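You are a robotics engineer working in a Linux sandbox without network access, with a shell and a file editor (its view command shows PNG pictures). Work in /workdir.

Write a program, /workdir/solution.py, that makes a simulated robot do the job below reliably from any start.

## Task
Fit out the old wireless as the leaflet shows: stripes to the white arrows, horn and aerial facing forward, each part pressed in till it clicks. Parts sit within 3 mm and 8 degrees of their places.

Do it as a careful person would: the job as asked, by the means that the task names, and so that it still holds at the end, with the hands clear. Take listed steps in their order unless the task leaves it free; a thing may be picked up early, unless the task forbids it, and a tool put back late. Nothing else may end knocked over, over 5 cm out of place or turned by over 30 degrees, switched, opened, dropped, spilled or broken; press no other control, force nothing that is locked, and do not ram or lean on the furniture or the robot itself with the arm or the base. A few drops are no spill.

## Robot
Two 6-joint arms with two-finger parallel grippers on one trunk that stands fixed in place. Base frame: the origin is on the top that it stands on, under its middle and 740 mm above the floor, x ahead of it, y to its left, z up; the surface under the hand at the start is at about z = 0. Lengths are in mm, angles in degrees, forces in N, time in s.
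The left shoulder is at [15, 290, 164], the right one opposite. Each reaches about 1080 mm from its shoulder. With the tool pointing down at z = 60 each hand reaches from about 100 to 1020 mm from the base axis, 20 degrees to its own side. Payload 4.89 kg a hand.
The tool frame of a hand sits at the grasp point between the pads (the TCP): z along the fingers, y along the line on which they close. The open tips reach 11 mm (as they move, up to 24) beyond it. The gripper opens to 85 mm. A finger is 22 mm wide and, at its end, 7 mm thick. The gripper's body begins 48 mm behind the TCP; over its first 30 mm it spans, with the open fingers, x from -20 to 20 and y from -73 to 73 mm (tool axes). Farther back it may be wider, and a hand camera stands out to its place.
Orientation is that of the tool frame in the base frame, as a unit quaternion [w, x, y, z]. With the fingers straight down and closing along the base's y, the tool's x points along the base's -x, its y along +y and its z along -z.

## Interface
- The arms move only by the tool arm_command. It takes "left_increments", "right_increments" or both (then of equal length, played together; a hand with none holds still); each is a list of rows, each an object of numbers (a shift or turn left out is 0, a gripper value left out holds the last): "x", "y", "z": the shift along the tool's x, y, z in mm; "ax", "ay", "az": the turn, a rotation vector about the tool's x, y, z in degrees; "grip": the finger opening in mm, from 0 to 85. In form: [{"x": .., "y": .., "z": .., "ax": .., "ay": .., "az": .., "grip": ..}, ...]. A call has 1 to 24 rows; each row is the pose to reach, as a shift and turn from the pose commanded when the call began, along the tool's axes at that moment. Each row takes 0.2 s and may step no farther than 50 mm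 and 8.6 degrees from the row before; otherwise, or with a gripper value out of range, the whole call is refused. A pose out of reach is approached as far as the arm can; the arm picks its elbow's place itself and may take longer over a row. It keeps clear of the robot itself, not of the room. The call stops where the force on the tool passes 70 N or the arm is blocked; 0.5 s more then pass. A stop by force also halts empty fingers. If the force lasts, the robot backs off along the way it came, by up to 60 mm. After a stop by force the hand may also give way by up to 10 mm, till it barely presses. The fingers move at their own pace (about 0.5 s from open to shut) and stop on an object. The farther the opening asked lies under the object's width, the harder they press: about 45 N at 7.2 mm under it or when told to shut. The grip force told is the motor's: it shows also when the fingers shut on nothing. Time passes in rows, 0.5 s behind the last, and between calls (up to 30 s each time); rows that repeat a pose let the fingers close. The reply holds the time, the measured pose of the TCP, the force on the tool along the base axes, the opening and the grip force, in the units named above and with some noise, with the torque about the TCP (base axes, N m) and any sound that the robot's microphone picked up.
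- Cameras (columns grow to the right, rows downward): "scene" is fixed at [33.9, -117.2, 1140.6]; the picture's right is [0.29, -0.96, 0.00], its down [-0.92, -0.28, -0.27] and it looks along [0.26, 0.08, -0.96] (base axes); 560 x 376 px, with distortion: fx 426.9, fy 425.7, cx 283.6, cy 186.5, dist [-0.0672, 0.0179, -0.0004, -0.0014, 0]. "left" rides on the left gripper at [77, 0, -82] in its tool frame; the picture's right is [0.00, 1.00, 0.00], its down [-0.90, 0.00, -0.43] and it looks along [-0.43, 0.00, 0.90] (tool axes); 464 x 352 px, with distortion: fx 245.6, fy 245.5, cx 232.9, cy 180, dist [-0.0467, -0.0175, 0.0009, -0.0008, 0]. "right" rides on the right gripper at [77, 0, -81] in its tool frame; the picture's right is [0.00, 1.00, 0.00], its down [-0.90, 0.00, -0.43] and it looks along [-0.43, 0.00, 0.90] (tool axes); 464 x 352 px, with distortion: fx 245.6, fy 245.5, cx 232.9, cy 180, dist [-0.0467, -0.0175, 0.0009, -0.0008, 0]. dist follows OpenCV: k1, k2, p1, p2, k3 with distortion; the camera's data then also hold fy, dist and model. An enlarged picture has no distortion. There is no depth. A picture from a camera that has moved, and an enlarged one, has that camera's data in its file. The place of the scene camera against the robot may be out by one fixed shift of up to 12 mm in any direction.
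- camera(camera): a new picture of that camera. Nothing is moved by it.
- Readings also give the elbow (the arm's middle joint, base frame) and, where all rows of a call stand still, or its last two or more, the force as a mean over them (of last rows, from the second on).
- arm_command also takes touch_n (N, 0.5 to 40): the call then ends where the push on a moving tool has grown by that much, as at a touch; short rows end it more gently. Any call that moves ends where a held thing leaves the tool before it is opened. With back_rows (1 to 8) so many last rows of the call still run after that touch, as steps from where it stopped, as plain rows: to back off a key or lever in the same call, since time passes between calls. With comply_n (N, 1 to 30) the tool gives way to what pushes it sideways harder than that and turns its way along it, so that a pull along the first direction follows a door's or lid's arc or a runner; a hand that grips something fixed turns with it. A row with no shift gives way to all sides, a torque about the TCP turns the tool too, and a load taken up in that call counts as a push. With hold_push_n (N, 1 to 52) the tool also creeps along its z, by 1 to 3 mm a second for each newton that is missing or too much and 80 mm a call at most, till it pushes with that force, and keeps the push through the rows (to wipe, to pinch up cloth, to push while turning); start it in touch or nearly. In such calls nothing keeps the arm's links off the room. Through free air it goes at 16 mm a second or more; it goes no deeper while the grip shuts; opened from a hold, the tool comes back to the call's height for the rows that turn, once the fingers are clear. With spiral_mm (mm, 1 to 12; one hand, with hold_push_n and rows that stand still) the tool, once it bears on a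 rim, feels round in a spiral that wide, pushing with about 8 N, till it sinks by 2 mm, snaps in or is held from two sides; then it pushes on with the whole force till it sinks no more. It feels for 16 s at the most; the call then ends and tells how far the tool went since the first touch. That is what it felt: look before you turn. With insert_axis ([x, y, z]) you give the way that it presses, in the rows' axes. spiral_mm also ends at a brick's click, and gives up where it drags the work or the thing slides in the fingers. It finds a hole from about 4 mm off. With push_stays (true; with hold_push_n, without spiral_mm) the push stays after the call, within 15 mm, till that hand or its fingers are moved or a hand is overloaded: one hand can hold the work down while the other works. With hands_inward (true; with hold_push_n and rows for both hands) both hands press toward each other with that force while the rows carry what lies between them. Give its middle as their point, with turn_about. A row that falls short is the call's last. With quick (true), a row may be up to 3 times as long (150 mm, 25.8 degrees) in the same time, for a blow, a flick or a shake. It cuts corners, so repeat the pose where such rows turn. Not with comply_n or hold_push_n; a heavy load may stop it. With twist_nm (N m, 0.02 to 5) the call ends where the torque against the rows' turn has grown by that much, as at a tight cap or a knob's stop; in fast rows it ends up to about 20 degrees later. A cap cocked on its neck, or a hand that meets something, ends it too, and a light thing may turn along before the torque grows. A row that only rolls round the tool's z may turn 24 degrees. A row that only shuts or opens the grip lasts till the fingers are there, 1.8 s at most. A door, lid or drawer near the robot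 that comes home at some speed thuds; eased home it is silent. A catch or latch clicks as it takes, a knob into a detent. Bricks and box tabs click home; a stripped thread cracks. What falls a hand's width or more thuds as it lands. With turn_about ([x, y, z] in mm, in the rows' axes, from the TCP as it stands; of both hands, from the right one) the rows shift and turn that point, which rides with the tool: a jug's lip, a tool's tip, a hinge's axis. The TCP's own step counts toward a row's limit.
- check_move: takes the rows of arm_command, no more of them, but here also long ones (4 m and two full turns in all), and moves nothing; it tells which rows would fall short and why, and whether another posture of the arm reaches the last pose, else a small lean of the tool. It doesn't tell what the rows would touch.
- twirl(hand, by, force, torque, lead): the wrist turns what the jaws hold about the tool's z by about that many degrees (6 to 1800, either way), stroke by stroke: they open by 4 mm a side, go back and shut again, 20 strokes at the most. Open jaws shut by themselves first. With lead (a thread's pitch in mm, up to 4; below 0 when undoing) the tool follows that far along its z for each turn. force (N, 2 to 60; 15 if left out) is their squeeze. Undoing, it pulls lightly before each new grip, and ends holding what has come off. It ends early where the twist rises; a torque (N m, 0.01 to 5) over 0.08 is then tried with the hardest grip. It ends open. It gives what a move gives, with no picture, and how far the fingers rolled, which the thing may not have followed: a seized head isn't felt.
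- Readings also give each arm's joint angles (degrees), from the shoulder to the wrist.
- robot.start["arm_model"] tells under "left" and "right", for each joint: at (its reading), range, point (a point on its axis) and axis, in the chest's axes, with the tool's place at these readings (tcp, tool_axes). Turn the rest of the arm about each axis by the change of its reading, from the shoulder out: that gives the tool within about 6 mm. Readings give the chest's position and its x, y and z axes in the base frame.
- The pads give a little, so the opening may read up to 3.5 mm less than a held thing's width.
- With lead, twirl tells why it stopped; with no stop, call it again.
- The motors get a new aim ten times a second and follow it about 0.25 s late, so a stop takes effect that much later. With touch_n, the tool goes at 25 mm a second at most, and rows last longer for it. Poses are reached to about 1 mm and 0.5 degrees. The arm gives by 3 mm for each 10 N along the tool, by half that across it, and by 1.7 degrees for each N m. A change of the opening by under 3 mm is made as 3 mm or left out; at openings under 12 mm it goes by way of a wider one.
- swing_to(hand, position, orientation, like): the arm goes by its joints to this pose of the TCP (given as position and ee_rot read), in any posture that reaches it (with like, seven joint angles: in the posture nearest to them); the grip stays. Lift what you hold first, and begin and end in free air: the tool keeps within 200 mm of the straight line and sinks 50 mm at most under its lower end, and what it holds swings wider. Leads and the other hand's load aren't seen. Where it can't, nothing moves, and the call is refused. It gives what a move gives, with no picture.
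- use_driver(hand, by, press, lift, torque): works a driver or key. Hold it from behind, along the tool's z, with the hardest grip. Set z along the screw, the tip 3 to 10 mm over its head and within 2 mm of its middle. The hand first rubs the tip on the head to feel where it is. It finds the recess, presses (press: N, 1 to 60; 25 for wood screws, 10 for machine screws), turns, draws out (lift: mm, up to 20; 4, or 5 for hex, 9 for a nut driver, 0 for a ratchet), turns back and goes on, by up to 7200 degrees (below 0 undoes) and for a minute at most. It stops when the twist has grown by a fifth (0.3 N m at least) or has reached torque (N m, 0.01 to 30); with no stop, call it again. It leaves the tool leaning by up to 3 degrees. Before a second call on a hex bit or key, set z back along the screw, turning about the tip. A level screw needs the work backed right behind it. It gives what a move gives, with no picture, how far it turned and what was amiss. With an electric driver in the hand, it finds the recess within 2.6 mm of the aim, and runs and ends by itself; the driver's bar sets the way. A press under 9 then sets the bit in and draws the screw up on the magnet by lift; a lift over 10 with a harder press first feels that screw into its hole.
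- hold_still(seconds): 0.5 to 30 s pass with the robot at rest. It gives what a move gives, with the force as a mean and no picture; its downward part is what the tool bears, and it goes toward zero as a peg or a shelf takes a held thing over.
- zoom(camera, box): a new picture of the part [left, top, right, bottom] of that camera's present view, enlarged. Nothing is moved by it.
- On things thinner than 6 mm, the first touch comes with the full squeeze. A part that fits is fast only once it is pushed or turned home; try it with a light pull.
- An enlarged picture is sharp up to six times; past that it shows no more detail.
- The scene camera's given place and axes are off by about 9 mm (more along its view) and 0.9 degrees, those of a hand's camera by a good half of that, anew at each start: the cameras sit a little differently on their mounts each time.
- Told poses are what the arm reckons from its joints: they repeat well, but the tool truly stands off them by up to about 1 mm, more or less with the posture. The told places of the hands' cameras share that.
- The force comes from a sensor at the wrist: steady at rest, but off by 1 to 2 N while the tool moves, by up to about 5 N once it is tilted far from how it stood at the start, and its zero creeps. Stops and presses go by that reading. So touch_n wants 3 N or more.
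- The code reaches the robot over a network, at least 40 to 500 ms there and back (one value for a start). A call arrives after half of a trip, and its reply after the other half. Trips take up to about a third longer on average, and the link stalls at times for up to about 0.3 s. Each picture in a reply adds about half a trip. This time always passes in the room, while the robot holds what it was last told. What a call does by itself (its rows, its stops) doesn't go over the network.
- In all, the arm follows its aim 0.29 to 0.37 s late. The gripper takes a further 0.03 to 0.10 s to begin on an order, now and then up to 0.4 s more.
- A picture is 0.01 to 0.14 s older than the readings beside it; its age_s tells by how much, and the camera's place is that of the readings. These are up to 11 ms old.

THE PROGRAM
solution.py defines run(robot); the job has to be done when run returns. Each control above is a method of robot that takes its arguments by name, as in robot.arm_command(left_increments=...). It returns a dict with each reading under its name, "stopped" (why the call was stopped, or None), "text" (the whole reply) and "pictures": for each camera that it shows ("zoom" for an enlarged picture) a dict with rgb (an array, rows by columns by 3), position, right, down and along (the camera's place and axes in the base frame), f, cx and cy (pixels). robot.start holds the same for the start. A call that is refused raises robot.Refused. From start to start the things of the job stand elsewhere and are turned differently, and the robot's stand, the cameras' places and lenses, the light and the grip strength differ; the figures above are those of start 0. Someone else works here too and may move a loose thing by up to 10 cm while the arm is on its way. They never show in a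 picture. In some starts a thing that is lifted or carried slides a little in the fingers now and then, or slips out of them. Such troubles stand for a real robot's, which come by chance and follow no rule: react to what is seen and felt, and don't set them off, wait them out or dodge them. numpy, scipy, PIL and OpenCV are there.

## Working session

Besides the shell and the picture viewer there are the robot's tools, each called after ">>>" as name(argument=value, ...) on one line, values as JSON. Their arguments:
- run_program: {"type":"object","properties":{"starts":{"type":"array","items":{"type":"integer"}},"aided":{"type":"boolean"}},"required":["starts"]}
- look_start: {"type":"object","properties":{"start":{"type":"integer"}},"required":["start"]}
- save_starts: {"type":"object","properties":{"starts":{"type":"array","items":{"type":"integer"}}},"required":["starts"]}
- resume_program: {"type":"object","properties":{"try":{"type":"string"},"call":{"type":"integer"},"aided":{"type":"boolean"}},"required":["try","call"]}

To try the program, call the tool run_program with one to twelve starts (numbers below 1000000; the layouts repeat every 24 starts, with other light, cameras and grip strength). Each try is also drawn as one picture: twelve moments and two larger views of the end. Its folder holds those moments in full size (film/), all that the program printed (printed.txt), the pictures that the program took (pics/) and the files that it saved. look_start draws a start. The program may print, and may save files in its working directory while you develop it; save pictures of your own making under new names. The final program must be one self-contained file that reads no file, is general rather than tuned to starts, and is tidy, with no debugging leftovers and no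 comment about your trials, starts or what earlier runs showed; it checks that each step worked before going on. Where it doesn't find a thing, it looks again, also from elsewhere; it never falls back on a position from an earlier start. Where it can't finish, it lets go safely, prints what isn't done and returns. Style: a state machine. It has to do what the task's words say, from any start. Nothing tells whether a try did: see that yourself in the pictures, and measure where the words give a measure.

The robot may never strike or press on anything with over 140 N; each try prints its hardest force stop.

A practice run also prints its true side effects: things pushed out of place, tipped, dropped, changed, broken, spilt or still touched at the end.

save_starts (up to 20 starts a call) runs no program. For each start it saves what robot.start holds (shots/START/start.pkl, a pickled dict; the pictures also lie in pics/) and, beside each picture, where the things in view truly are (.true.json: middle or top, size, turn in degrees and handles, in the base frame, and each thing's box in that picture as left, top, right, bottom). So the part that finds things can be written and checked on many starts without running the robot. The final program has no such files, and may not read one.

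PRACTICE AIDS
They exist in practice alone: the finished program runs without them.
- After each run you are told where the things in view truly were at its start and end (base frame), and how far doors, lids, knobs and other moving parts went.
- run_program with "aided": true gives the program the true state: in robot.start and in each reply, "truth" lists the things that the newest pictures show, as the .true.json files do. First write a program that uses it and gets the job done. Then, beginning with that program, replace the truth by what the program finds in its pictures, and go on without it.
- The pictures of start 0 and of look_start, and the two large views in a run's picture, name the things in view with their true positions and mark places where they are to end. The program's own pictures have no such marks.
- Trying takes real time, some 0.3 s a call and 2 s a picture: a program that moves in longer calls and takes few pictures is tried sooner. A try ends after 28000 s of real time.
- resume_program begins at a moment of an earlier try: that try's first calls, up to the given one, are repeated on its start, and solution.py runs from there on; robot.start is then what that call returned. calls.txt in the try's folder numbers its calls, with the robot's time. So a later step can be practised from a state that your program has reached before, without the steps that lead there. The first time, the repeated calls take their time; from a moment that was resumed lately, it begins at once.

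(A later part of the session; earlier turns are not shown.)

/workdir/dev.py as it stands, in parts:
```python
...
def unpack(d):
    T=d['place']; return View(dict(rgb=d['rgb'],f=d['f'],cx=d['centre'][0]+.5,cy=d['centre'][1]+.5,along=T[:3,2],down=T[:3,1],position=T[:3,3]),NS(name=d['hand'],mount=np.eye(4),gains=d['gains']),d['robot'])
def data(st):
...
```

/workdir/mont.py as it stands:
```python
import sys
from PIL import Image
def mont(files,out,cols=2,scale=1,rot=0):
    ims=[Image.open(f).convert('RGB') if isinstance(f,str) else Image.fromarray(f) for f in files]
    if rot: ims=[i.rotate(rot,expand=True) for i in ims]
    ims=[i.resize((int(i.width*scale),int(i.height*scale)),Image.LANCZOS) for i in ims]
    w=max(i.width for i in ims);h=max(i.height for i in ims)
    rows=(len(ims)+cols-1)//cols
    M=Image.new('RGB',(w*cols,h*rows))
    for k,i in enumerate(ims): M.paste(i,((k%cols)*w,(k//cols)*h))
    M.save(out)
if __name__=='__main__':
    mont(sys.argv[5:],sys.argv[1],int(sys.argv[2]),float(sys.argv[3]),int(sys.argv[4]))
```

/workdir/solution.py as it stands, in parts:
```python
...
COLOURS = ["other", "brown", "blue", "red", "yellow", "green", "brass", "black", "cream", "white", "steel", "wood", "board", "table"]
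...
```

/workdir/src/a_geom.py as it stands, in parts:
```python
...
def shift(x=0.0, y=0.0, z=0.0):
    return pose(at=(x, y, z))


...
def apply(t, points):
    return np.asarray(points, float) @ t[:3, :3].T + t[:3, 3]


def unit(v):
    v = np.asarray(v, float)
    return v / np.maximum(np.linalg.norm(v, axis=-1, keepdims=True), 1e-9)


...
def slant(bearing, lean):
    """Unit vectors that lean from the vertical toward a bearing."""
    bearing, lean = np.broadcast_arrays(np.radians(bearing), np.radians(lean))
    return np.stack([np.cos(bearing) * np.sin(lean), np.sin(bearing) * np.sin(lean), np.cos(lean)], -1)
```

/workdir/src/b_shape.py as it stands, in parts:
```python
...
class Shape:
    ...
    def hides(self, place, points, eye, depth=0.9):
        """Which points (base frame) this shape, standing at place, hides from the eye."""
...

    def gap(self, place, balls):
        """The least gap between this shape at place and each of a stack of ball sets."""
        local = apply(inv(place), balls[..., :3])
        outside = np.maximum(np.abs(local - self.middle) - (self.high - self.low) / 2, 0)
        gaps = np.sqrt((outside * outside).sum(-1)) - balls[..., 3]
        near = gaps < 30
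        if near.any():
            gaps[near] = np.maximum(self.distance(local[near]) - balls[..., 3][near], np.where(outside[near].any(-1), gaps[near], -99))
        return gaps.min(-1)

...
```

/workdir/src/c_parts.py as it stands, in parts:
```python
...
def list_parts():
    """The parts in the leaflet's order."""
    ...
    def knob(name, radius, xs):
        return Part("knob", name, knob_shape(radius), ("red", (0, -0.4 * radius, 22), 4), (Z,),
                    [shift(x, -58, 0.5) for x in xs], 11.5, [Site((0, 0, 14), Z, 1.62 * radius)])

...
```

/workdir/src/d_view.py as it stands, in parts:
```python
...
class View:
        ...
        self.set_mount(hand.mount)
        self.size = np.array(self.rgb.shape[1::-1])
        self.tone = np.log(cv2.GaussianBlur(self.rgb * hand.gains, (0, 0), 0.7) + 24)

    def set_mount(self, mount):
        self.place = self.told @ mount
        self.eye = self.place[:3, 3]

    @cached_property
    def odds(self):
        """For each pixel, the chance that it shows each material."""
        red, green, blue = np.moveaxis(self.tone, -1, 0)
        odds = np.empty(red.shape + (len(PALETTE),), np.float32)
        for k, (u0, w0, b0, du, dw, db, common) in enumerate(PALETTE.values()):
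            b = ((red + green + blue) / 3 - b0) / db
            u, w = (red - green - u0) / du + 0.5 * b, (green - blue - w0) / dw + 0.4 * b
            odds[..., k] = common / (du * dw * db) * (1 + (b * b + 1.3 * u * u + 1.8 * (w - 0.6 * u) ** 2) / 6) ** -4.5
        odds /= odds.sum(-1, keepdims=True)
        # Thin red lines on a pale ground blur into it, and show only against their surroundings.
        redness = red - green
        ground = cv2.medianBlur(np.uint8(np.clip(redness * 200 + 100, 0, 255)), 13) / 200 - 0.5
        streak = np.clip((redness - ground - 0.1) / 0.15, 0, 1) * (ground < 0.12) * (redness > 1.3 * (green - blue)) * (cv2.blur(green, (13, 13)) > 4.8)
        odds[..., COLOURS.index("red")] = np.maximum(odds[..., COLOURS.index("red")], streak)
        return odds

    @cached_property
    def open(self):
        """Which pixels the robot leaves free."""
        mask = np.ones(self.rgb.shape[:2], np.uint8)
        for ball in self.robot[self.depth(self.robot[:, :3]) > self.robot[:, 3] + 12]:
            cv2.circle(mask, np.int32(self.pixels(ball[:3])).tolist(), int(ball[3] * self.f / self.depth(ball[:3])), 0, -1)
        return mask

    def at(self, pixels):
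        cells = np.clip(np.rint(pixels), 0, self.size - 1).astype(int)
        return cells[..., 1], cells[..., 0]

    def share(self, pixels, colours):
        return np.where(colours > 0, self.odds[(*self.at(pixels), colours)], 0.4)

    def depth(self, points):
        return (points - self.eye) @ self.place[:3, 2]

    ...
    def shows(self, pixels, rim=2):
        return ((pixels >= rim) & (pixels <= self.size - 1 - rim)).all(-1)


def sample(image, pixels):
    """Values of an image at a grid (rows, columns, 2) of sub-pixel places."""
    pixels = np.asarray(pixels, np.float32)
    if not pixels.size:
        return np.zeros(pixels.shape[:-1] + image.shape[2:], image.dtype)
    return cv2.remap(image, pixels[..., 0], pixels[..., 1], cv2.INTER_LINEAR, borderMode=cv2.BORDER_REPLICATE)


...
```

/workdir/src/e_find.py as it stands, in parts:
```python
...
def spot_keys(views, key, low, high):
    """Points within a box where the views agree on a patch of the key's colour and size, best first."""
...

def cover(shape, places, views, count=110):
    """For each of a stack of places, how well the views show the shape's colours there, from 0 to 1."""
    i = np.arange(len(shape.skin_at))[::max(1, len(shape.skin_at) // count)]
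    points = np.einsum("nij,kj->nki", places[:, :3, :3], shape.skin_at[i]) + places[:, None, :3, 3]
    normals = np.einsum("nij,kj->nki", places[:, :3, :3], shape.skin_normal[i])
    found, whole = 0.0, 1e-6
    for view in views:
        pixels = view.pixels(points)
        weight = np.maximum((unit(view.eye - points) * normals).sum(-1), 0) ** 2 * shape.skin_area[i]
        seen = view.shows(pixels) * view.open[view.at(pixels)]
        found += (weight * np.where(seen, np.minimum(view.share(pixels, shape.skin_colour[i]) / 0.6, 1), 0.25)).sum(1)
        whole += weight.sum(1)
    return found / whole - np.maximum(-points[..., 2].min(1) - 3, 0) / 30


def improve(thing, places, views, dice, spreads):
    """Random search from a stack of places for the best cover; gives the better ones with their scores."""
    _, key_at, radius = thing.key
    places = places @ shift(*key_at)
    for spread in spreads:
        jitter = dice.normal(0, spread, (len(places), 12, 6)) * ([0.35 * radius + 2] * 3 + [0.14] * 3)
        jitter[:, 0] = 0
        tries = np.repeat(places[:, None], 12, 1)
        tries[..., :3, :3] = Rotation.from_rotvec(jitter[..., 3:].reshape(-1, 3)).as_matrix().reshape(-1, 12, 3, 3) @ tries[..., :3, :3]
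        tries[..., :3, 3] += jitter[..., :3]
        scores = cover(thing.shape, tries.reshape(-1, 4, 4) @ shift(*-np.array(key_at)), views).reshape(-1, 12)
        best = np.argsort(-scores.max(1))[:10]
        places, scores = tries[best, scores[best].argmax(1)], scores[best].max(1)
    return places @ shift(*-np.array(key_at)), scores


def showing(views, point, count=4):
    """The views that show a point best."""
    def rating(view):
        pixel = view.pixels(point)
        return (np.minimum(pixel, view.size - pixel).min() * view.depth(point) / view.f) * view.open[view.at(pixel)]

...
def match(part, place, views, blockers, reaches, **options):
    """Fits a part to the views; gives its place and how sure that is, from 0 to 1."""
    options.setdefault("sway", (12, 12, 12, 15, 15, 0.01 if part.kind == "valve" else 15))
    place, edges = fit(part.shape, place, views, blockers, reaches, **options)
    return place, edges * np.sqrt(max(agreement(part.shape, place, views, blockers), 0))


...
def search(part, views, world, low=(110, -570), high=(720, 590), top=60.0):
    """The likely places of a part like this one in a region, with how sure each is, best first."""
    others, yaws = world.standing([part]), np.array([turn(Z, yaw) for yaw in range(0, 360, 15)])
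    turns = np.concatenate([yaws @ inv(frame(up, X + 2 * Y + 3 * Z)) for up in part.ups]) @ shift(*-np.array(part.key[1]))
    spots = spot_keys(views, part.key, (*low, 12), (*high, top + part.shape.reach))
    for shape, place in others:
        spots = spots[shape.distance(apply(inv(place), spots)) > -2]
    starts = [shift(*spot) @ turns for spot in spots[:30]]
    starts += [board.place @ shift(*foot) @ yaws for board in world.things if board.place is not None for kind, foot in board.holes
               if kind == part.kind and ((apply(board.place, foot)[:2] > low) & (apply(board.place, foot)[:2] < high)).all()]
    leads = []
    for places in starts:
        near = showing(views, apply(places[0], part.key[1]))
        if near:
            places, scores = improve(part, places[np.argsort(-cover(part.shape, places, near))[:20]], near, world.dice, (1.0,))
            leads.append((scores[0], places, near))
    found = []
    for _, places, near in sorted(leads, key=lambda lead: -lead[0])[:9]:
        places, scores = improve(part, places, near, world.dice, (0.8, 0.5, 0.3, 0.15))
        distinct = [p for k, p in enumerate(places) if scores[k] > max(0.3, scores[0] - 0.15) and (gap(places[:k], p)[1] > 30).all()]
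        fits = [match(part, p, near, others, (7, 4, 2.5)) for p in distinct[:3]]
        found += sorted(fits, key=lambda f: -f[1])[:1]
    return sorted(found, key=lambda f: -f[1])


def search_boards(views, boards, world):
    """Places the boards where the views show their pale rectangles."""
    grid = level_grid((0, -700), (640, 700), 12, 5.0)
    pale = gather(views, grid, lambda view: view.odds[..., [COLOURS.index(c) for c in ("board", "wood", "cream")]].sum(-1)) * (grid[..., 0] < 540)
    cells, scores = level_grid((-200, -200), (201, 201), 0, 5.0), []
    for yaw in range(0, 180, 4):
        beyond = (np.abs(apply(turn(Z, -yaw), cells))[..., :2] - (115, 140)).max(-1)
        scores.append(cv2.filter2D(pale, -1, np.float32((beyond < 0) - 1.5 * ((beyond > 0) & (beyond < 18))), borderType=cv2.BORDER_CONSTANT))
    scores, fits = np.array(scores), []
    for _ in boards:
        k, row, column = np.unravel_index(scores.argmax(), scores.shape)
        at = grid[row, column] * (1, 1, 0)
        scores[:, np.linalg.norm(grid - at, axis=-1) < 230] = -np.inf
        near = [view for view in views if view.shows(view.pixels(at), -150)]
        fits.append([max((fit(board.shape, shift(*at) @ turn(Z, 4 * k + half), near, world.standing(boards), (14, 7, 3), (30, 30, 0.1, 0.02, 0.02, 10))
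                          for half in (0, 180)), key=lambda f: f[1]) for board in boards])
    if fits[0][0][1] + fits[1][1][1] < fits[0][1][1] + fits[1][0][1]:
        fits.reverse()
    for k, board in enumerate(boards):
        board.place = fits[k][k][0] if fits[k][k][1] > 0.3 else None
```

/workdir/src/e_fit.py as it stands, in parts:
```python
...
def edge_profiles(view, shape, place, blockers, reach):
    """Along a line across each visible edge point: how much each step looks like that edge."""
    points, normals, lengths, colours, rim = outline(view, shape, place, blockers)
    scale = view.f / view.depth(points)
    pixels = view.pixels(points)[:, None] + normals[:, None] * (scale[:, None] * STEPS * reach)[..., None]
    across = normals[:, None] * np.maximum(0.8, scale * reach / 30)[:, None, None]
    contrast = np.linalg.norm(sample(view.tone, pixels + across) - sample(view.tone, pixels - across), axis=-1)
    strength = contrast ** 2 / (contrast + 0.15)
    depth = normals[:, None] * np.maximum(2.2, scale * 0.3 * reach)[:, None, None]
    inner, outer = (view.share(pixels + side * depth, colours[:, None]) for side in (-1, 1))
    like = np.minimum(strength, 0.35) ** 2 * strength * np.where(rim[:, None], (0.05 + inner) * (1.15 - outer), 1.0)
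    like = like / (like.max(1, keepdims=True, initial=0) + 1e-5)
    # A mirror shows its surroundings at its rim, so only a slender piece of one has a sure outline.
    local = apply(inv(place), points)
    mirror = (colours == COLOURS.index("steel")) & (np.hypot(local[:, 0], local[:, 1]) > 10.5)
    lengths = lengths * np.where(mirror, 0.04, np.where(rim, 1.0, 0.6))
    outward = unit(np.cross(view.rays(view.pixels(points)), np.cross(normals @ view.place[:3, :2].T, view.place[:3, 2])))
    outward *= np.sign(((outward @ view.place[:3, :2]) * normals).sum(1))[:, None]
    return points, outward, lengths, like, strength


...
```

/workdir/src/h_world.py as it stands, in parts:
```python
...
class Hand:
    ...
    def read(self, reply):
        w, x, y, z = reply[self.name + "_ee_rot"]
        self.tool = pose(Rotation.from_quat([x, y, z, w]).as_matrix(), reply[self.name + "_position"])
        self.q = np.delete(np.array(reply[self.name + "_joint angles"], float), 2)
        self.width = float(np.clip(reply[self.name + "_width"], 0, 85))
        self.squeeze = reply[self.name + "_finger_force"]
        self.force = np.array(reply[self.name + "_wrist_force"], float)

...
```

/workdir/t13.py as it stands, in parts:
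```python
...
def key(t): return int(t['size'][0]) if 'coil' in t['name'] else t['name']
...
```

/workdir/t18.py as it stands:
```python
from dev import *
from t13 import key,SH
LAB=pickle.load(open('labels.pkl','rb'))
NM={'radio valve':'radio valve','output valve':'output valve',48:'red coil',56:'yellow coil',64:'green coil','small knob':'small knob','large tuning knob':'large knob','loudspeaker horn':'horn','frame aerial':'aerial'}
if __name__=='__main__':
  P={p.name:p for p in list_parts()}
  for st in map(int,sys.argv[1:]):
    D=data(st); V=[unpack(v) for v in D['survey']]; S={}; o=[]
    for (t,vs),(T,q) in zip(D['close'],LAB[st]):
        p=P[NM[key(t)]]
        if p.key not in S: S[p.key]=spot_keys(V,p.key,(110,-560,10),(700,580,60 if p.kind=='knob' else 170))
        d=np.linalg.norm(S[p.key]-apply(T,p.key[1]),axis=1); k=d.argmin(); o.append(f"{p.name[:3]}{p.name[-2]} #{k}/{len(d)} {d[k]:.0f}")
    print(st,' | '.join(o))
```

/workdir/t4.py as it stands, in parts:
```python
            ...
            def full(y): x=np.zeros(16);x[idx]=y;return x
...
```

View /workdir/v/a.png

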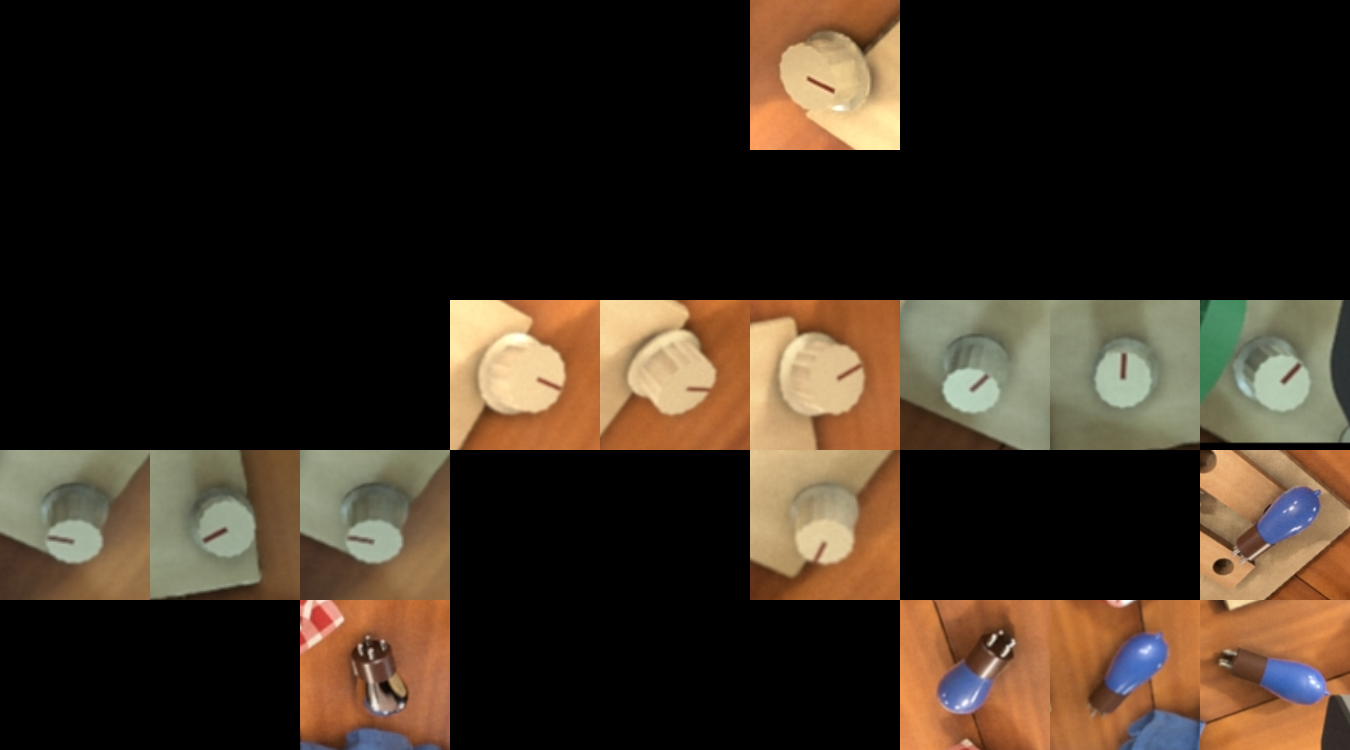

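```bash
cd /workdir; python - <<'E'
p='src/e_find.py'; s=open(p).read()
a=s.index("def cover("); b=s.index("def improve(")
s=s[:a]+'''def cover(shape, places, views):
    """For each of a stack of places, how well the views show each of the shape's colours there, from 0 to 1."""
    groups = [np.flatnonzero(shape.skin_colour == colour) for colour in np.unique(shape.skin_colour)]
    groups = [group[np.linspace(0, len(group) - 1, min(len(group), 55)).astype(int)] for group in groups]
    i, firsts = np.concatenate(groups), np.cumsum([0] + [len(group) for group in groups[:-1]])
    turns = places[:, :3, :3].transpose(0, 2, 1).astype(np.float32)
    points, normals = np.float32(shape.skin_at[i] @ turns + places[:, None, :3, 3]), np.float32(shape.skin_normal[i]) @ turns
    found, whole = 0.0, 1e-6
    for view in views:
        pixels = view.pixels(points)
        weight = np.maximum(np.einsum("nki,ni->nk", normals, unit(view.eye - points[:, 0])), 0) ** 2
        seen = view.shows(pixels) * view.open[view.at(pixels)]
        found += np.add.reduceat(weight * np.where(seen, np.minimum(view.share(pixels, shape.skin_colour[i]) / 0.6, 1), 0.25), firsts, 1)
        whole += np.add.reduceat(weight, firsts, 1)
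    return np.exp(np.log(found / whole + 0.08).mean(1)) - 0.08 - np.maximum(-points[..., 2].min(1) - 3, 0) / 30


'''+s[b:]
s=s.replace("return (np.minimum(pixel, view.size - pixel).min() * view.depth(point) / view.f) * view.open[view.at(pixel)]","return np.minimum(pixel, view.size - pixel).min() * max(view.depth(point), 0) / view.f * view.open[view.at(pixel)]")
s=s.replace("if scores[k] > max(0.3, scores[0] - 0.15)","if scores[k] > max(0.15, scores[0] - 0.15)")
open(p,'w').write(s)
p='src/c_parts.py'; s=open(p).read()
s=s.replace('''("red", (0, -0.4 * radius, 22), 4), (Z,),''','''("red", (0, -0.4 * radius, 22), 4), (Z, *slant(range(0, 360, 60), 28)),''')
open(p,'w').write(s)
E
export OMP_NUM_THREADS=1 OPENBLAS_NUM_THREADS=1; time python t19.py 0 1 2 3 4 5 6 7 8 10 11
```

```text
0 21s vb 0.6 -0.4 | cb 1.1 -0.1 | hor 0.87(2,0) 0.35X | aer 0.55(2,0) 0.22X | red 0.80(2,1) 0.33X | yel 0.55(1,1) 0.12X | gre 0.41X 0.30X | out 0.82(1,1) 0.33X | rad 0.67(1,2) 0.67(4,5) 0.59(5,12) 0.42X | lar 0.44X 0.43X | sma 0.74(1,1) 0.50X 0.46X
1 21s vb 0.4 0.0 | cb 1.2 0.4 | hor 0.71(3,0) 0.47X | aer 0.46(2,0) 0.23X | red 0.78(3,1) 0.53X | yel 0.55(1,6) 0.18X | gre 0.24X 0.23(11,12) | out 0.78(2,0) 0.47X | rad 0.70(3,2) 0.62(3,13) 0.48X 0.43X | lar 0.77(1,1) 0.38X | sma 0.60(1,4) 0.42X 0.37X
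2 23s vb 0.9 0.2 | cb 0.1 0.0 | hor 0.81(1,0) 0.48X | aer 0.56(1,0) 0.25X | red 0.59(23,11) 0.37X | yel 0.25X 0.20X | gre 0.25X 0.24(6,25) | out 0.73(2,3) 0.48X | rad 0.67(3,4) 0.64(1,4) 0.63(2,4) 0.36X | lar 0.75(1,2) 0.50X | sma 0.74(1,2) 0.68(1,2) 0.50X
3 22s vb 1.8 -0.4 | cb 0.7 0.2 | hor 0.44(5,15) 0.35X | aer 0.51(1,0) 0.25X | red 0.71(2,1) 0.28X | yel 0.11(25,86) 0.09X | gre 0.24(18,12) 0.19X | out 0.75(2,2) 0.36X | rad 0.62(1,1) 0.62(2,1) 0.62(2,1) 0.41(20,158) | lar 0.74(1,1) 0.41X | sma 0.69(2,3) 0.56X 0.45X
4 21s vb 0.8 -0.3 | cb 1.0 0.5 | hor 0.51(3,6) 0.39X | aer 0.37(3,3) 0.26X | red 0.74(4,4) 0.53X | yel 0.40X 0.28X | gre 0.26X 0.16(15,5) | out 0.85(1,0) 0.54X | rad 0.70(1,4) 0.69(1,3) 0.66(2,6) 0.30X | lar 0.32X 0.32X | sma 0.75(1,1) 0.37X 0.28X
5 23s vb 0.1 -0.3 | cb 1.3 0.3 | hor 0.77(2,1) 0.48X | aer 0.51(2,0) 0.19X | red 0.86(2,0) 0.30X | yel 0.50(1,2) 0.13X | gre 0.37(16,5) 0.29X | out 0.81(1,0) 0.47X | rad 0.74(1,2) 0.73(1,2) 0.42X 0.37X | lar 0.50(8,171) 0.32X | sma 0.76(1,2) 0.74(1,1) 0.28X
6 20s vb 0.5 0.1 | cb 0.4 -0.2 | hor 0.74(3,0) 0.20X | aer 0.52(1,0) 0.22X | red 0.79(1,0) 0.51X | yel 0.29(15,29) 0.16X | gre 0.50(2,5) 0.31X | out 0.81(1,1) 0.45X | rad 0.72(2,5) 0.68(2,1) 0.66(0,1) 0.29X | lar 0.00X 0.00X | sma 0.34X 0.31X 0.00X
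7 18s vb 0.7 -0.3 | cb 0.5 0.0 | hor 0.48X 0.41X | aer 0.51(1,0) 0.19X | red 0.82(2,1) 0.52X | yel 0.38X 0.17X | gre 0.59(2,0) 0.22X | out 0.48X 0.47X | rad 0.64(1,10) 0.57(6,4) 0.30X 0.28X | lar 0.43X 0.00X | sma 0.29X 0.00X 0.00X
8 23s vb 0.6 0.3 | cb 1.3 -0.0 | hor 0.54(8,4) 0.36X | aer 0.31(3,1) 0.18X | red 0.68(2,1) 0.30X | yel 0.39(6,16) 0.21X | gre 0.55(1,0) 0.22X | out 0.81(1,0) 0.38X | rad 0.70(0,3) 0.65(4,1) 0.64(3,6) 0.46X | lar 0.72(1,2) 0.36X | sma 0.75(1,0) 0.71(2,1) 0.31X
10 21s vb 0.4 -0.1 | cb 0.5 -0.0 | hor 0.78(2,0) 0.35X | aer 0.54(0,0) 0.24X | red 0.52(3,11) 0.37X | yel 0.19(19,8) 0.17X | gre 0.59(2,1) 0.43X | out 0.85(1,1) 0.46X | rad 0.66(4,11) 0.63(9,21) 0.34X 0.31X | lar 0.74(1,1) 0.31X | sma 0.73(1,1) 0.01X 0.00X
11 21s vb 0.4 -0.0 | cb 0.0 -0.1 | hor 0.83(2,0) 0.33X | aer 0.52(1,0) 0.18X | red 0.80(1,1) 0.48X | yel 0.24X 0.21X | gre 0.52(1,1) 0.11X | out 0.84(1,1) 0.54X | rad 0.71(1,1) 0.64(2,11) 0.34X 0.31X | lar 0.83(1,1) 0.37X | sma 0.77(1,1) 0.73(1,2) 0.58X
real	2m9.073s
user	3m48.011s
sys	0m5.694s
```

```bash
cd /workdir; python - <<'E'
p='src/e_find.py'; s=open(p).read()
a=s.index("def cover("); b=s.index("def improve(")
s=s[:a]+'''def cover(shape, places, views):
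    """For each of a stack of places, how well the views show each of the shape's colours there, from 0 to 1."""
    points, colours, firsts, sights, weights = shape.looks
    points = np.float32(points @ places[:, :3, :3].transpose(0, 2, 1) + places[:, None, :3, 3])
    found, whole = 0.0, 1e-6
    for view in views:
        pixels = view.pixels(points)
        weight = weights[(np.einsum("nji,nj->ni", places[:, :3, :3], view.eye - points[:, 0]) @ sights.T).argmax(1)]
        seen = view.shows(pixels) * view.open[view.at(pixels)]
        found += np.add.reduceat(weight * np.where(seen, np.minimum(view.share(pixels, colours) / 0.6, 1), 0.25), firsts, 1)
        whole += np.add.reduceat(weight, firsts, 1)
    say = np.sqrt(whole)
    return np.exp((say * np.log(found / whole + 0.08)).sum(1) / say.sum(1)) - 0.08 - np.maximum(-points[..., 2].min(1) - 3, 0) / 30


'''+s[b:]
a=s.index("    starts = [shift(*spot)"); b=s.index("def search_boards")
s=s[:a]+'''    leads = []
    for spot in spots[:30]:
        near, places = showing(views, spot), shift(*spot) @ turns
        if near:
            places, scores = improve(part, places[np.argsort(-cover(part.shape, places, near))[:20]], near, world.dice, (1.0,))
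            leads.append((scores[0] + 0.2 * (len(leads) < 3), places, near))
    starts = []
    for _, places, near in sorted(leads, key=lambda lead: -lead[0])[:9]:
        places, scores = improve(part, places, near, world.dice, (0.8, 0.5, 0.3, 0.15))
        starts.append((near, [p for k, p in enumerate(places) if scores[k] > max(0.15, scores[0] - 0.15) and (gap(places[:k], p)[1] > 30).all()][:3]))
    for board in world.things:
        for kind, foot in board.holes if board.place is not None else ():
            places = board.place @ shift(*foot) @ (yaws[:1] if kind in ("coil", "valve") else yaws)
            near = showing(views, apply(places[0], part.shape.middle))
            if kind == part.kind and near and ((places[0, :2, 3] > low) & (places[0, :2, 3] < high)).all():
                starts.append((near, places[np.argsort(-cover(part.shape, places, near))[:2]]))
    found = [max((match(part, p, near, others, (6, 3.5, 2.5)) for p in places), key=lambda f: f[1]) for near, places in starts if len(places)]
    return sorted(found, key=lambda f: -f[1])


'''+s[b:]
open(p,'w').write(s)
p='src/b_shape.py'; s=open(p).read()
s=s.replace('''    def gap(self, place, balls):''','''    @cached_property
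    def looks(self):
        """A few skin points of each colour, and the area that each shows toward each of many directions."""
        groups = [np.flatnonzero(self.skin_colour == colour) for colour in np.unique(self.skin_colour)]
        picks = [group[np.linspace(0, len(group) - 1, min(len(group), 70)).astype(int)] for group in groups]
        areas = np.concatenate([np.full(len(pick), self.skin_area[group].sum() / len(pick)) for pick, group in zip(picks, groups)])
        i, k = np.concatenate(picks), np.arange(150)
        sights = slant(137.5 * k, np.degrees(np.arccos(1 - (k + 0.5) / 75)))
        weights = [areas * np.maximum(self.skin_normal[i] @ s, 0) ** 2 * ~self.hides(np.eye(4), self.skin_at[i], self.middle + 400 * s) for s in sights]
        return self.skin_at[i], self.skin_colour[i], np.cumsum([0] + [len(pick) for pick in picks[:-1]]), sights, np.array(weights)

    def gap(self, place, balls):''')
open(p,'w').write(s)
p='src/d_view.py'; s=open(p).read()
a=s.index("        redness = red - green"); b=s.index('        odds[..., COLOURS.index("red")] =')
s=s[:a]+'''        ground = cv2.morphologyEx(self.tone, cv2.MORPH_CLOSE, np.ones((9, 9)))
        dip = ground - self.tone
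        streak = np.clip((dip[..., 1] - dip[..., 0] - 0.08) / 0.14, 0, 1) * (dip[..., 2] < 1.25 * dip[..., 1]) * (ground[..., 0] - ground[..., 1] < 0.14)
'''+s[b:]
open(p,'w').write(s)
p='src/e_fit.py'; s=open(p).read()
s=s.replace('''    contrast = np.linalg.norm(sample(view.tone, pixels + across) - sample(view.tone, pixels - across), axis=-1)
    strength = contrast ** 2 / (contrast + 0.15)
''','''    contrast, askew = (np.linalg.norm(sample(view.tone, pixels + d) - sample(view.tone, pixels - d), axis=-1) for d in (across, across[..., ::-1] * (1, -1)))
    contrast = np.maximum(contrast - 0.8 * askew, 0)
    strength = contrast ** 2 / (contrast + 0.12)
''')
open(p,'w').write(s)
E
export OMP_NUM_THREADS=1 OPENBLAS_NUM_THREADS=1; time python t19.py 0 1 2 3 4 5 6 7 8 10 11
```

```text
0 26s vb 0.6 -0.4 | cb 1.1 -0.1 | hor 0.64(4,9) 0.33X | aer 0.55(2,0) 0.18X | red 0.76(2,1) 0.35X | yel 0.54(1,1) 0.14X | gre 0.53(1,1) 0.14X | out 0.79(1,1) 0.23X | rad 0.65(0,1) 0.60(3,3) 0.59(1,5) 0.40X | lar 0.23X 0.23X | sma 0.74(1,3) 0.35X 0.29X
1 23s vb 0.4 0.0 | cb 1.2 0.4 | hor 0.67(2,0) 0.22X | aer 0.49(2,0) 0.20X | red 0.73(3,1) 0.37X | yel 0.55(1,1) 0.10X | gre 0.39(1,0) 0.13X | out 0.73(2,0) 0.48X | rad 0.65(3,1) 0.61(2,1) 0.57(1,1) 0.46X | lar 0.77(1,2) 0.29X | sma 0.59(1,4) 0.58(1,1) 0.34X
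2 25s vb 0.9 0.2 | cb 0.1 0.0 | hor 0.77(1,0) 0.33X | aer 0.57(1,0) 0.22X | red 0.61(0,1) 0.35X | yel 0.36(0,1) 0.18X | gre 0.51(21,103) 0.12X | out 0.68(2,2) 0.33X | rad 0.62(3,3) 0.61(1,3) 0.59(2,3) 0.21X | lar 0.39X 0.23X | sma 0.73(1,3) 0.73(1,3) 0.29X
3 26s vb 1.8 -0.4 | cb 0.7 0.2 | hor 0.55(6,8) 0.33X | aer 0.50(1,0) 0.21X | red 0.65(2,1) 0.27X | yel 0.51(1,1) 0.15X | gre 0.57(1,1) 0.09X | out 0.72(1,2) 0.46X | rad 0.59(2,2) 0.58(2,1) 0.57(1,3) 0.30X | lar 0.74(1,1) 0.33X | sma 0.69(2,1) 0.52X 0.33X
4 25s vb 0.8 -0.3 | cb 1.0 0.5 | hor 0.54(4,3) 0.44X | aer 0.51(1,0) 0.28X | red 0.76(2,2) 0.55X | yel 0.37(1,1) 0.15X | gre 0.53(2,0) 0.41(20,14) | out 0.82(2,0) 0.44X | rad 0.67(1,4) 0.67(2,1) 0.60(1,5) 0.24X | lar 0.70(2,3) 0.31X | sma 0.74(1,2) 0.31X 0.26X
5 25s vb 0.1 -0.3 | cb 1.3 0.3 | hor 0.73(2,1) 0.38X | aer 0.53(2,0) 0.28X | red 0.84(2,0) 0.21X | yel 0.53(1,1) 0.16X | gre 0.58(2,0) 0.17X | out 0.80(1,0) 0.46X | rad 0.71(1,1) 0.68(1,3) 0.39X 0.23X | lar 0.75(1,2) 0.37X | sma 0.75(1,2) 0.74(1,1) 0.48X
6 23s vb 0.5 0.1 | cb 0.4 -0.2 | hor 0.72(2,0) 0.20X | aer 0.49(1,0) 0.18X | red 0.76(1,0) 0.39X | yel 0.33(1,1) 0.16X | gre 0.61(18,84) 0.10X | out 0.78(1,1) 0.28X | rad 0.66(2,6) 0.59(1,1) 0.44(8,10) 0.25X | lar 0.35X 0.27X | sma 0.62(1,2) 0.33X 0.32X
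7 22s vb 0.7 -0.3 | cb 0.5 0.0 | hor 0.44(3,4) 0.37X | aer 0.50(1,0) 0.18X | red 0.79(2,2) 0.34X | yel 0.38(1,0) 0.16X | gre 0.56(2,0) 0.29(20,27) | out 0.60(1,5) 0.40X | rad 0.66(1,25) 0.62(1,10) 0.51(5,1) 0.28X | lar 0.73(2,1) 0.31X | sma 0.69X 0.66(1,4) 0.21X
8 26s vb 0.6 0.3 | cb 1.3 -0.0 | hor 0.65(2,1) 0.35X | aer 0.51(1,0) 0.18X | red 0.65(1,1) 0.22X | yel 0.46(1,0) 0.14X | gre 0.56(1,0) 0.12X | out 0.79(1,0) 0.28X | rad 0.64(1,3) 0.59(2,6) 0.59(2,2) 0.32X | lar 0.76(1,2) 0.34X | sma 0.74(2,1) 0.69(2,3) 0.19X
10 24s vb 0.4 -0.1 | cb 0.5 -0.0 | hor 0.74(2,0) 0.34X | aer 0.54(0,0) 0.21X | red 0.66(0,0) 0.36X | yel 0.38(1,2) 0.18X | gre 0.56(2,1) 0.10X | out 0.79(1,1) 0.37X | rad 0.69(1,2) 0.61(3,1) 0.27X 0.26X | lar 0.72(1,1) 0.29X | sma 0.35X 0.34X 0.00X
11 25s vb 0.4 -0.0 | cb 0.0 -0.1 | hor 0.51(9,4) 0.18X | aer 0.54(1,0) 0.12X | red 0.78(1,1) 0.30X | yel 0.46(2,7) 0.11X | gre 0.51(2,1) 0.10X | out 0.82(1,1) 0.40X | rad 0.68(1,2) 0.55(1,7) 0.53(0,0) 0.35X | lar 0.82(1,1) 0.33X | sma 0.77(1,2) 0.71(1,3) 0.48X
real	2m27.878s
user	4m21.660s
sys	0m6.212s
```

```bash
cd /workdir; cat > t21.py <<'E'
from dev import *
from t13 import key
from t18 import NM,LAB
P={p.name:p for p in list_parts()}; ims=[]
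for st in(0,2,3,4,6,7,10):
    D=data(st); V=[unpack(v) for v in D['survey']]; S=spot_keys(V,P['small knob'].key,(110,-570,12),(720,590,90)); o=[]
    for (t,vs),(T,q) in zip(D['close'],LAB[st]):
        if 'knob' in t['name']:
            p=P[NM[key(t)]]; c=apply(T,p.key[1]); d=np.linalg.norm(S-c,axis=1); k=d.argmin(); near=showing(V,c)
            o.append(f"{t['name'][0]} #{k} {d[k]:.0f} n{len(near)} cov {cover(p.shape,T[None],near)[0]:.2f} m {match(p,T,near,[],(3,2.5))[1]:.2f}")
    print(st,len(S),' | '.join(o)); print('   ',[tuple(s.astype(int).tolist()) for s in S[:40:5]])
E
python t21.py
```

```text
0 358 l #8 3 n4 cov 0.30 m 0.53 | s #7 4 n4 cov 0.63 m 0.74 | s #6 2 n2 cov 0.37 m 0.61
    [(572, 519, 42), (359, 153, 66), (689, -141, 84), (719, -141, 66), (659, -165, 54), (599, 570, 12), (692, -141, 36), (374, 165, 78)]
2 318 l #50 3 n3 cov 0.77 m 0.74 | s #20 3 n2 cov 0.76 m 0.73 | s #22 2 n3 cov 0.53 m 0.69
    [(518, -372, 42), (659, 489, 60), (488, 84, 60), (557, -27, 72), (206, -192, 36), (569, -12, 60), (545, -378, 12), (125, 585, 48)]
3 387 l #4 5 n4 cov 0.74 m 0.73 | s #17 3 n2 cov 0.64 m 0.68 | s #96 2 n3 cov 0.53 m 0.62
    [(584, 549, 24), (530, -156, 48), (254, 336, 36), (716, 9, 18), (695, 60, 42), (494, 126, 78), (716, -216, 84), (626, 171, 78)]
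4 291 l #14 2 n4 cov 0.65 m 0.70 | s #0 3 n4 cov 0.77 m 0.74 | s #26 3 n4 cov 0.19 m 0.45
    [(257, -294, 36), (563, 585, 12), (521, -429, 30), (623, -363, 36), (425, 21, 84), (533, 558, 18), (518, 402, 84), (467, 462, 12)]
6 294 l #82 2 n4 cov 0.60 m 0.74 | s #27 2 n3 cov 0.42 m 0.62 | s #107 2 n2 cov 0.25 m 0.47
    [(521, -357, 42), (485, 39, 48), (494, -354, 72), (629, 240, 84), (152, 54, 24), (650, -378, 78), (686, -384, 54), (689, 582, 48)]
7 230 l #4 4 n4 cov 0.81 m 0.72 | s #26 3 n2 cov 0.67 m 0.67 | s #5 4 n3 cov 0.06 m 0.25
    [(533, -357, 42), (317, -99, 18), (485, 0, 66), (515, 84, 72), (503, 6, 48), (542, 0, 18), (326, -186, 24), (713, 525, 30)]
10 385 l #16 2 n4 cov 0.60 m 0.75 | s #6 2 n3 cov 0.49 m 0.73 | s #57 2 n2 cov 0.16 m 0.38
    [(584, 543, 24), (641, 213, 66), (656, -3, 84), (629, 240, 84), (701, -345, 42), (488, 42, 48), (683, -342, 54), (395, -36, 48)]
```

```bash
cd /workdir; ls; wc -l src/*.py
```

```text
body.py
build.py
cal0.pkl
cal1.pkl
col.npy
dev.py
horn0.pkl
labels.pkl
lib0.py
mont.py
offline.py
pics
rec.py
runs
shots
solution.py
src
start0
t1.py
t10.py
t11.py
t12.py
t13.py
t14.py
t15.py
t16.py
t17.py
t18.py
t19.py
t2.py
t20.py
t21.py
t3.py
t4.py
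t5.py
t6.py
t7.py
t8.py
t9.py
v
   90 src/a_geom.py
  152 src/b_shape.py
   79 src/c_models.py
   66 src/c_parts.py
  112 src/d_view.py
  140 src/e_find.py
   68 src/e_fit.py
  114 src/f_set.py
  110 src/g_arm.py
  117 src/h_world.py
  180 src/i_rig.py
   58 src/j_calib.py
 1286 total
```

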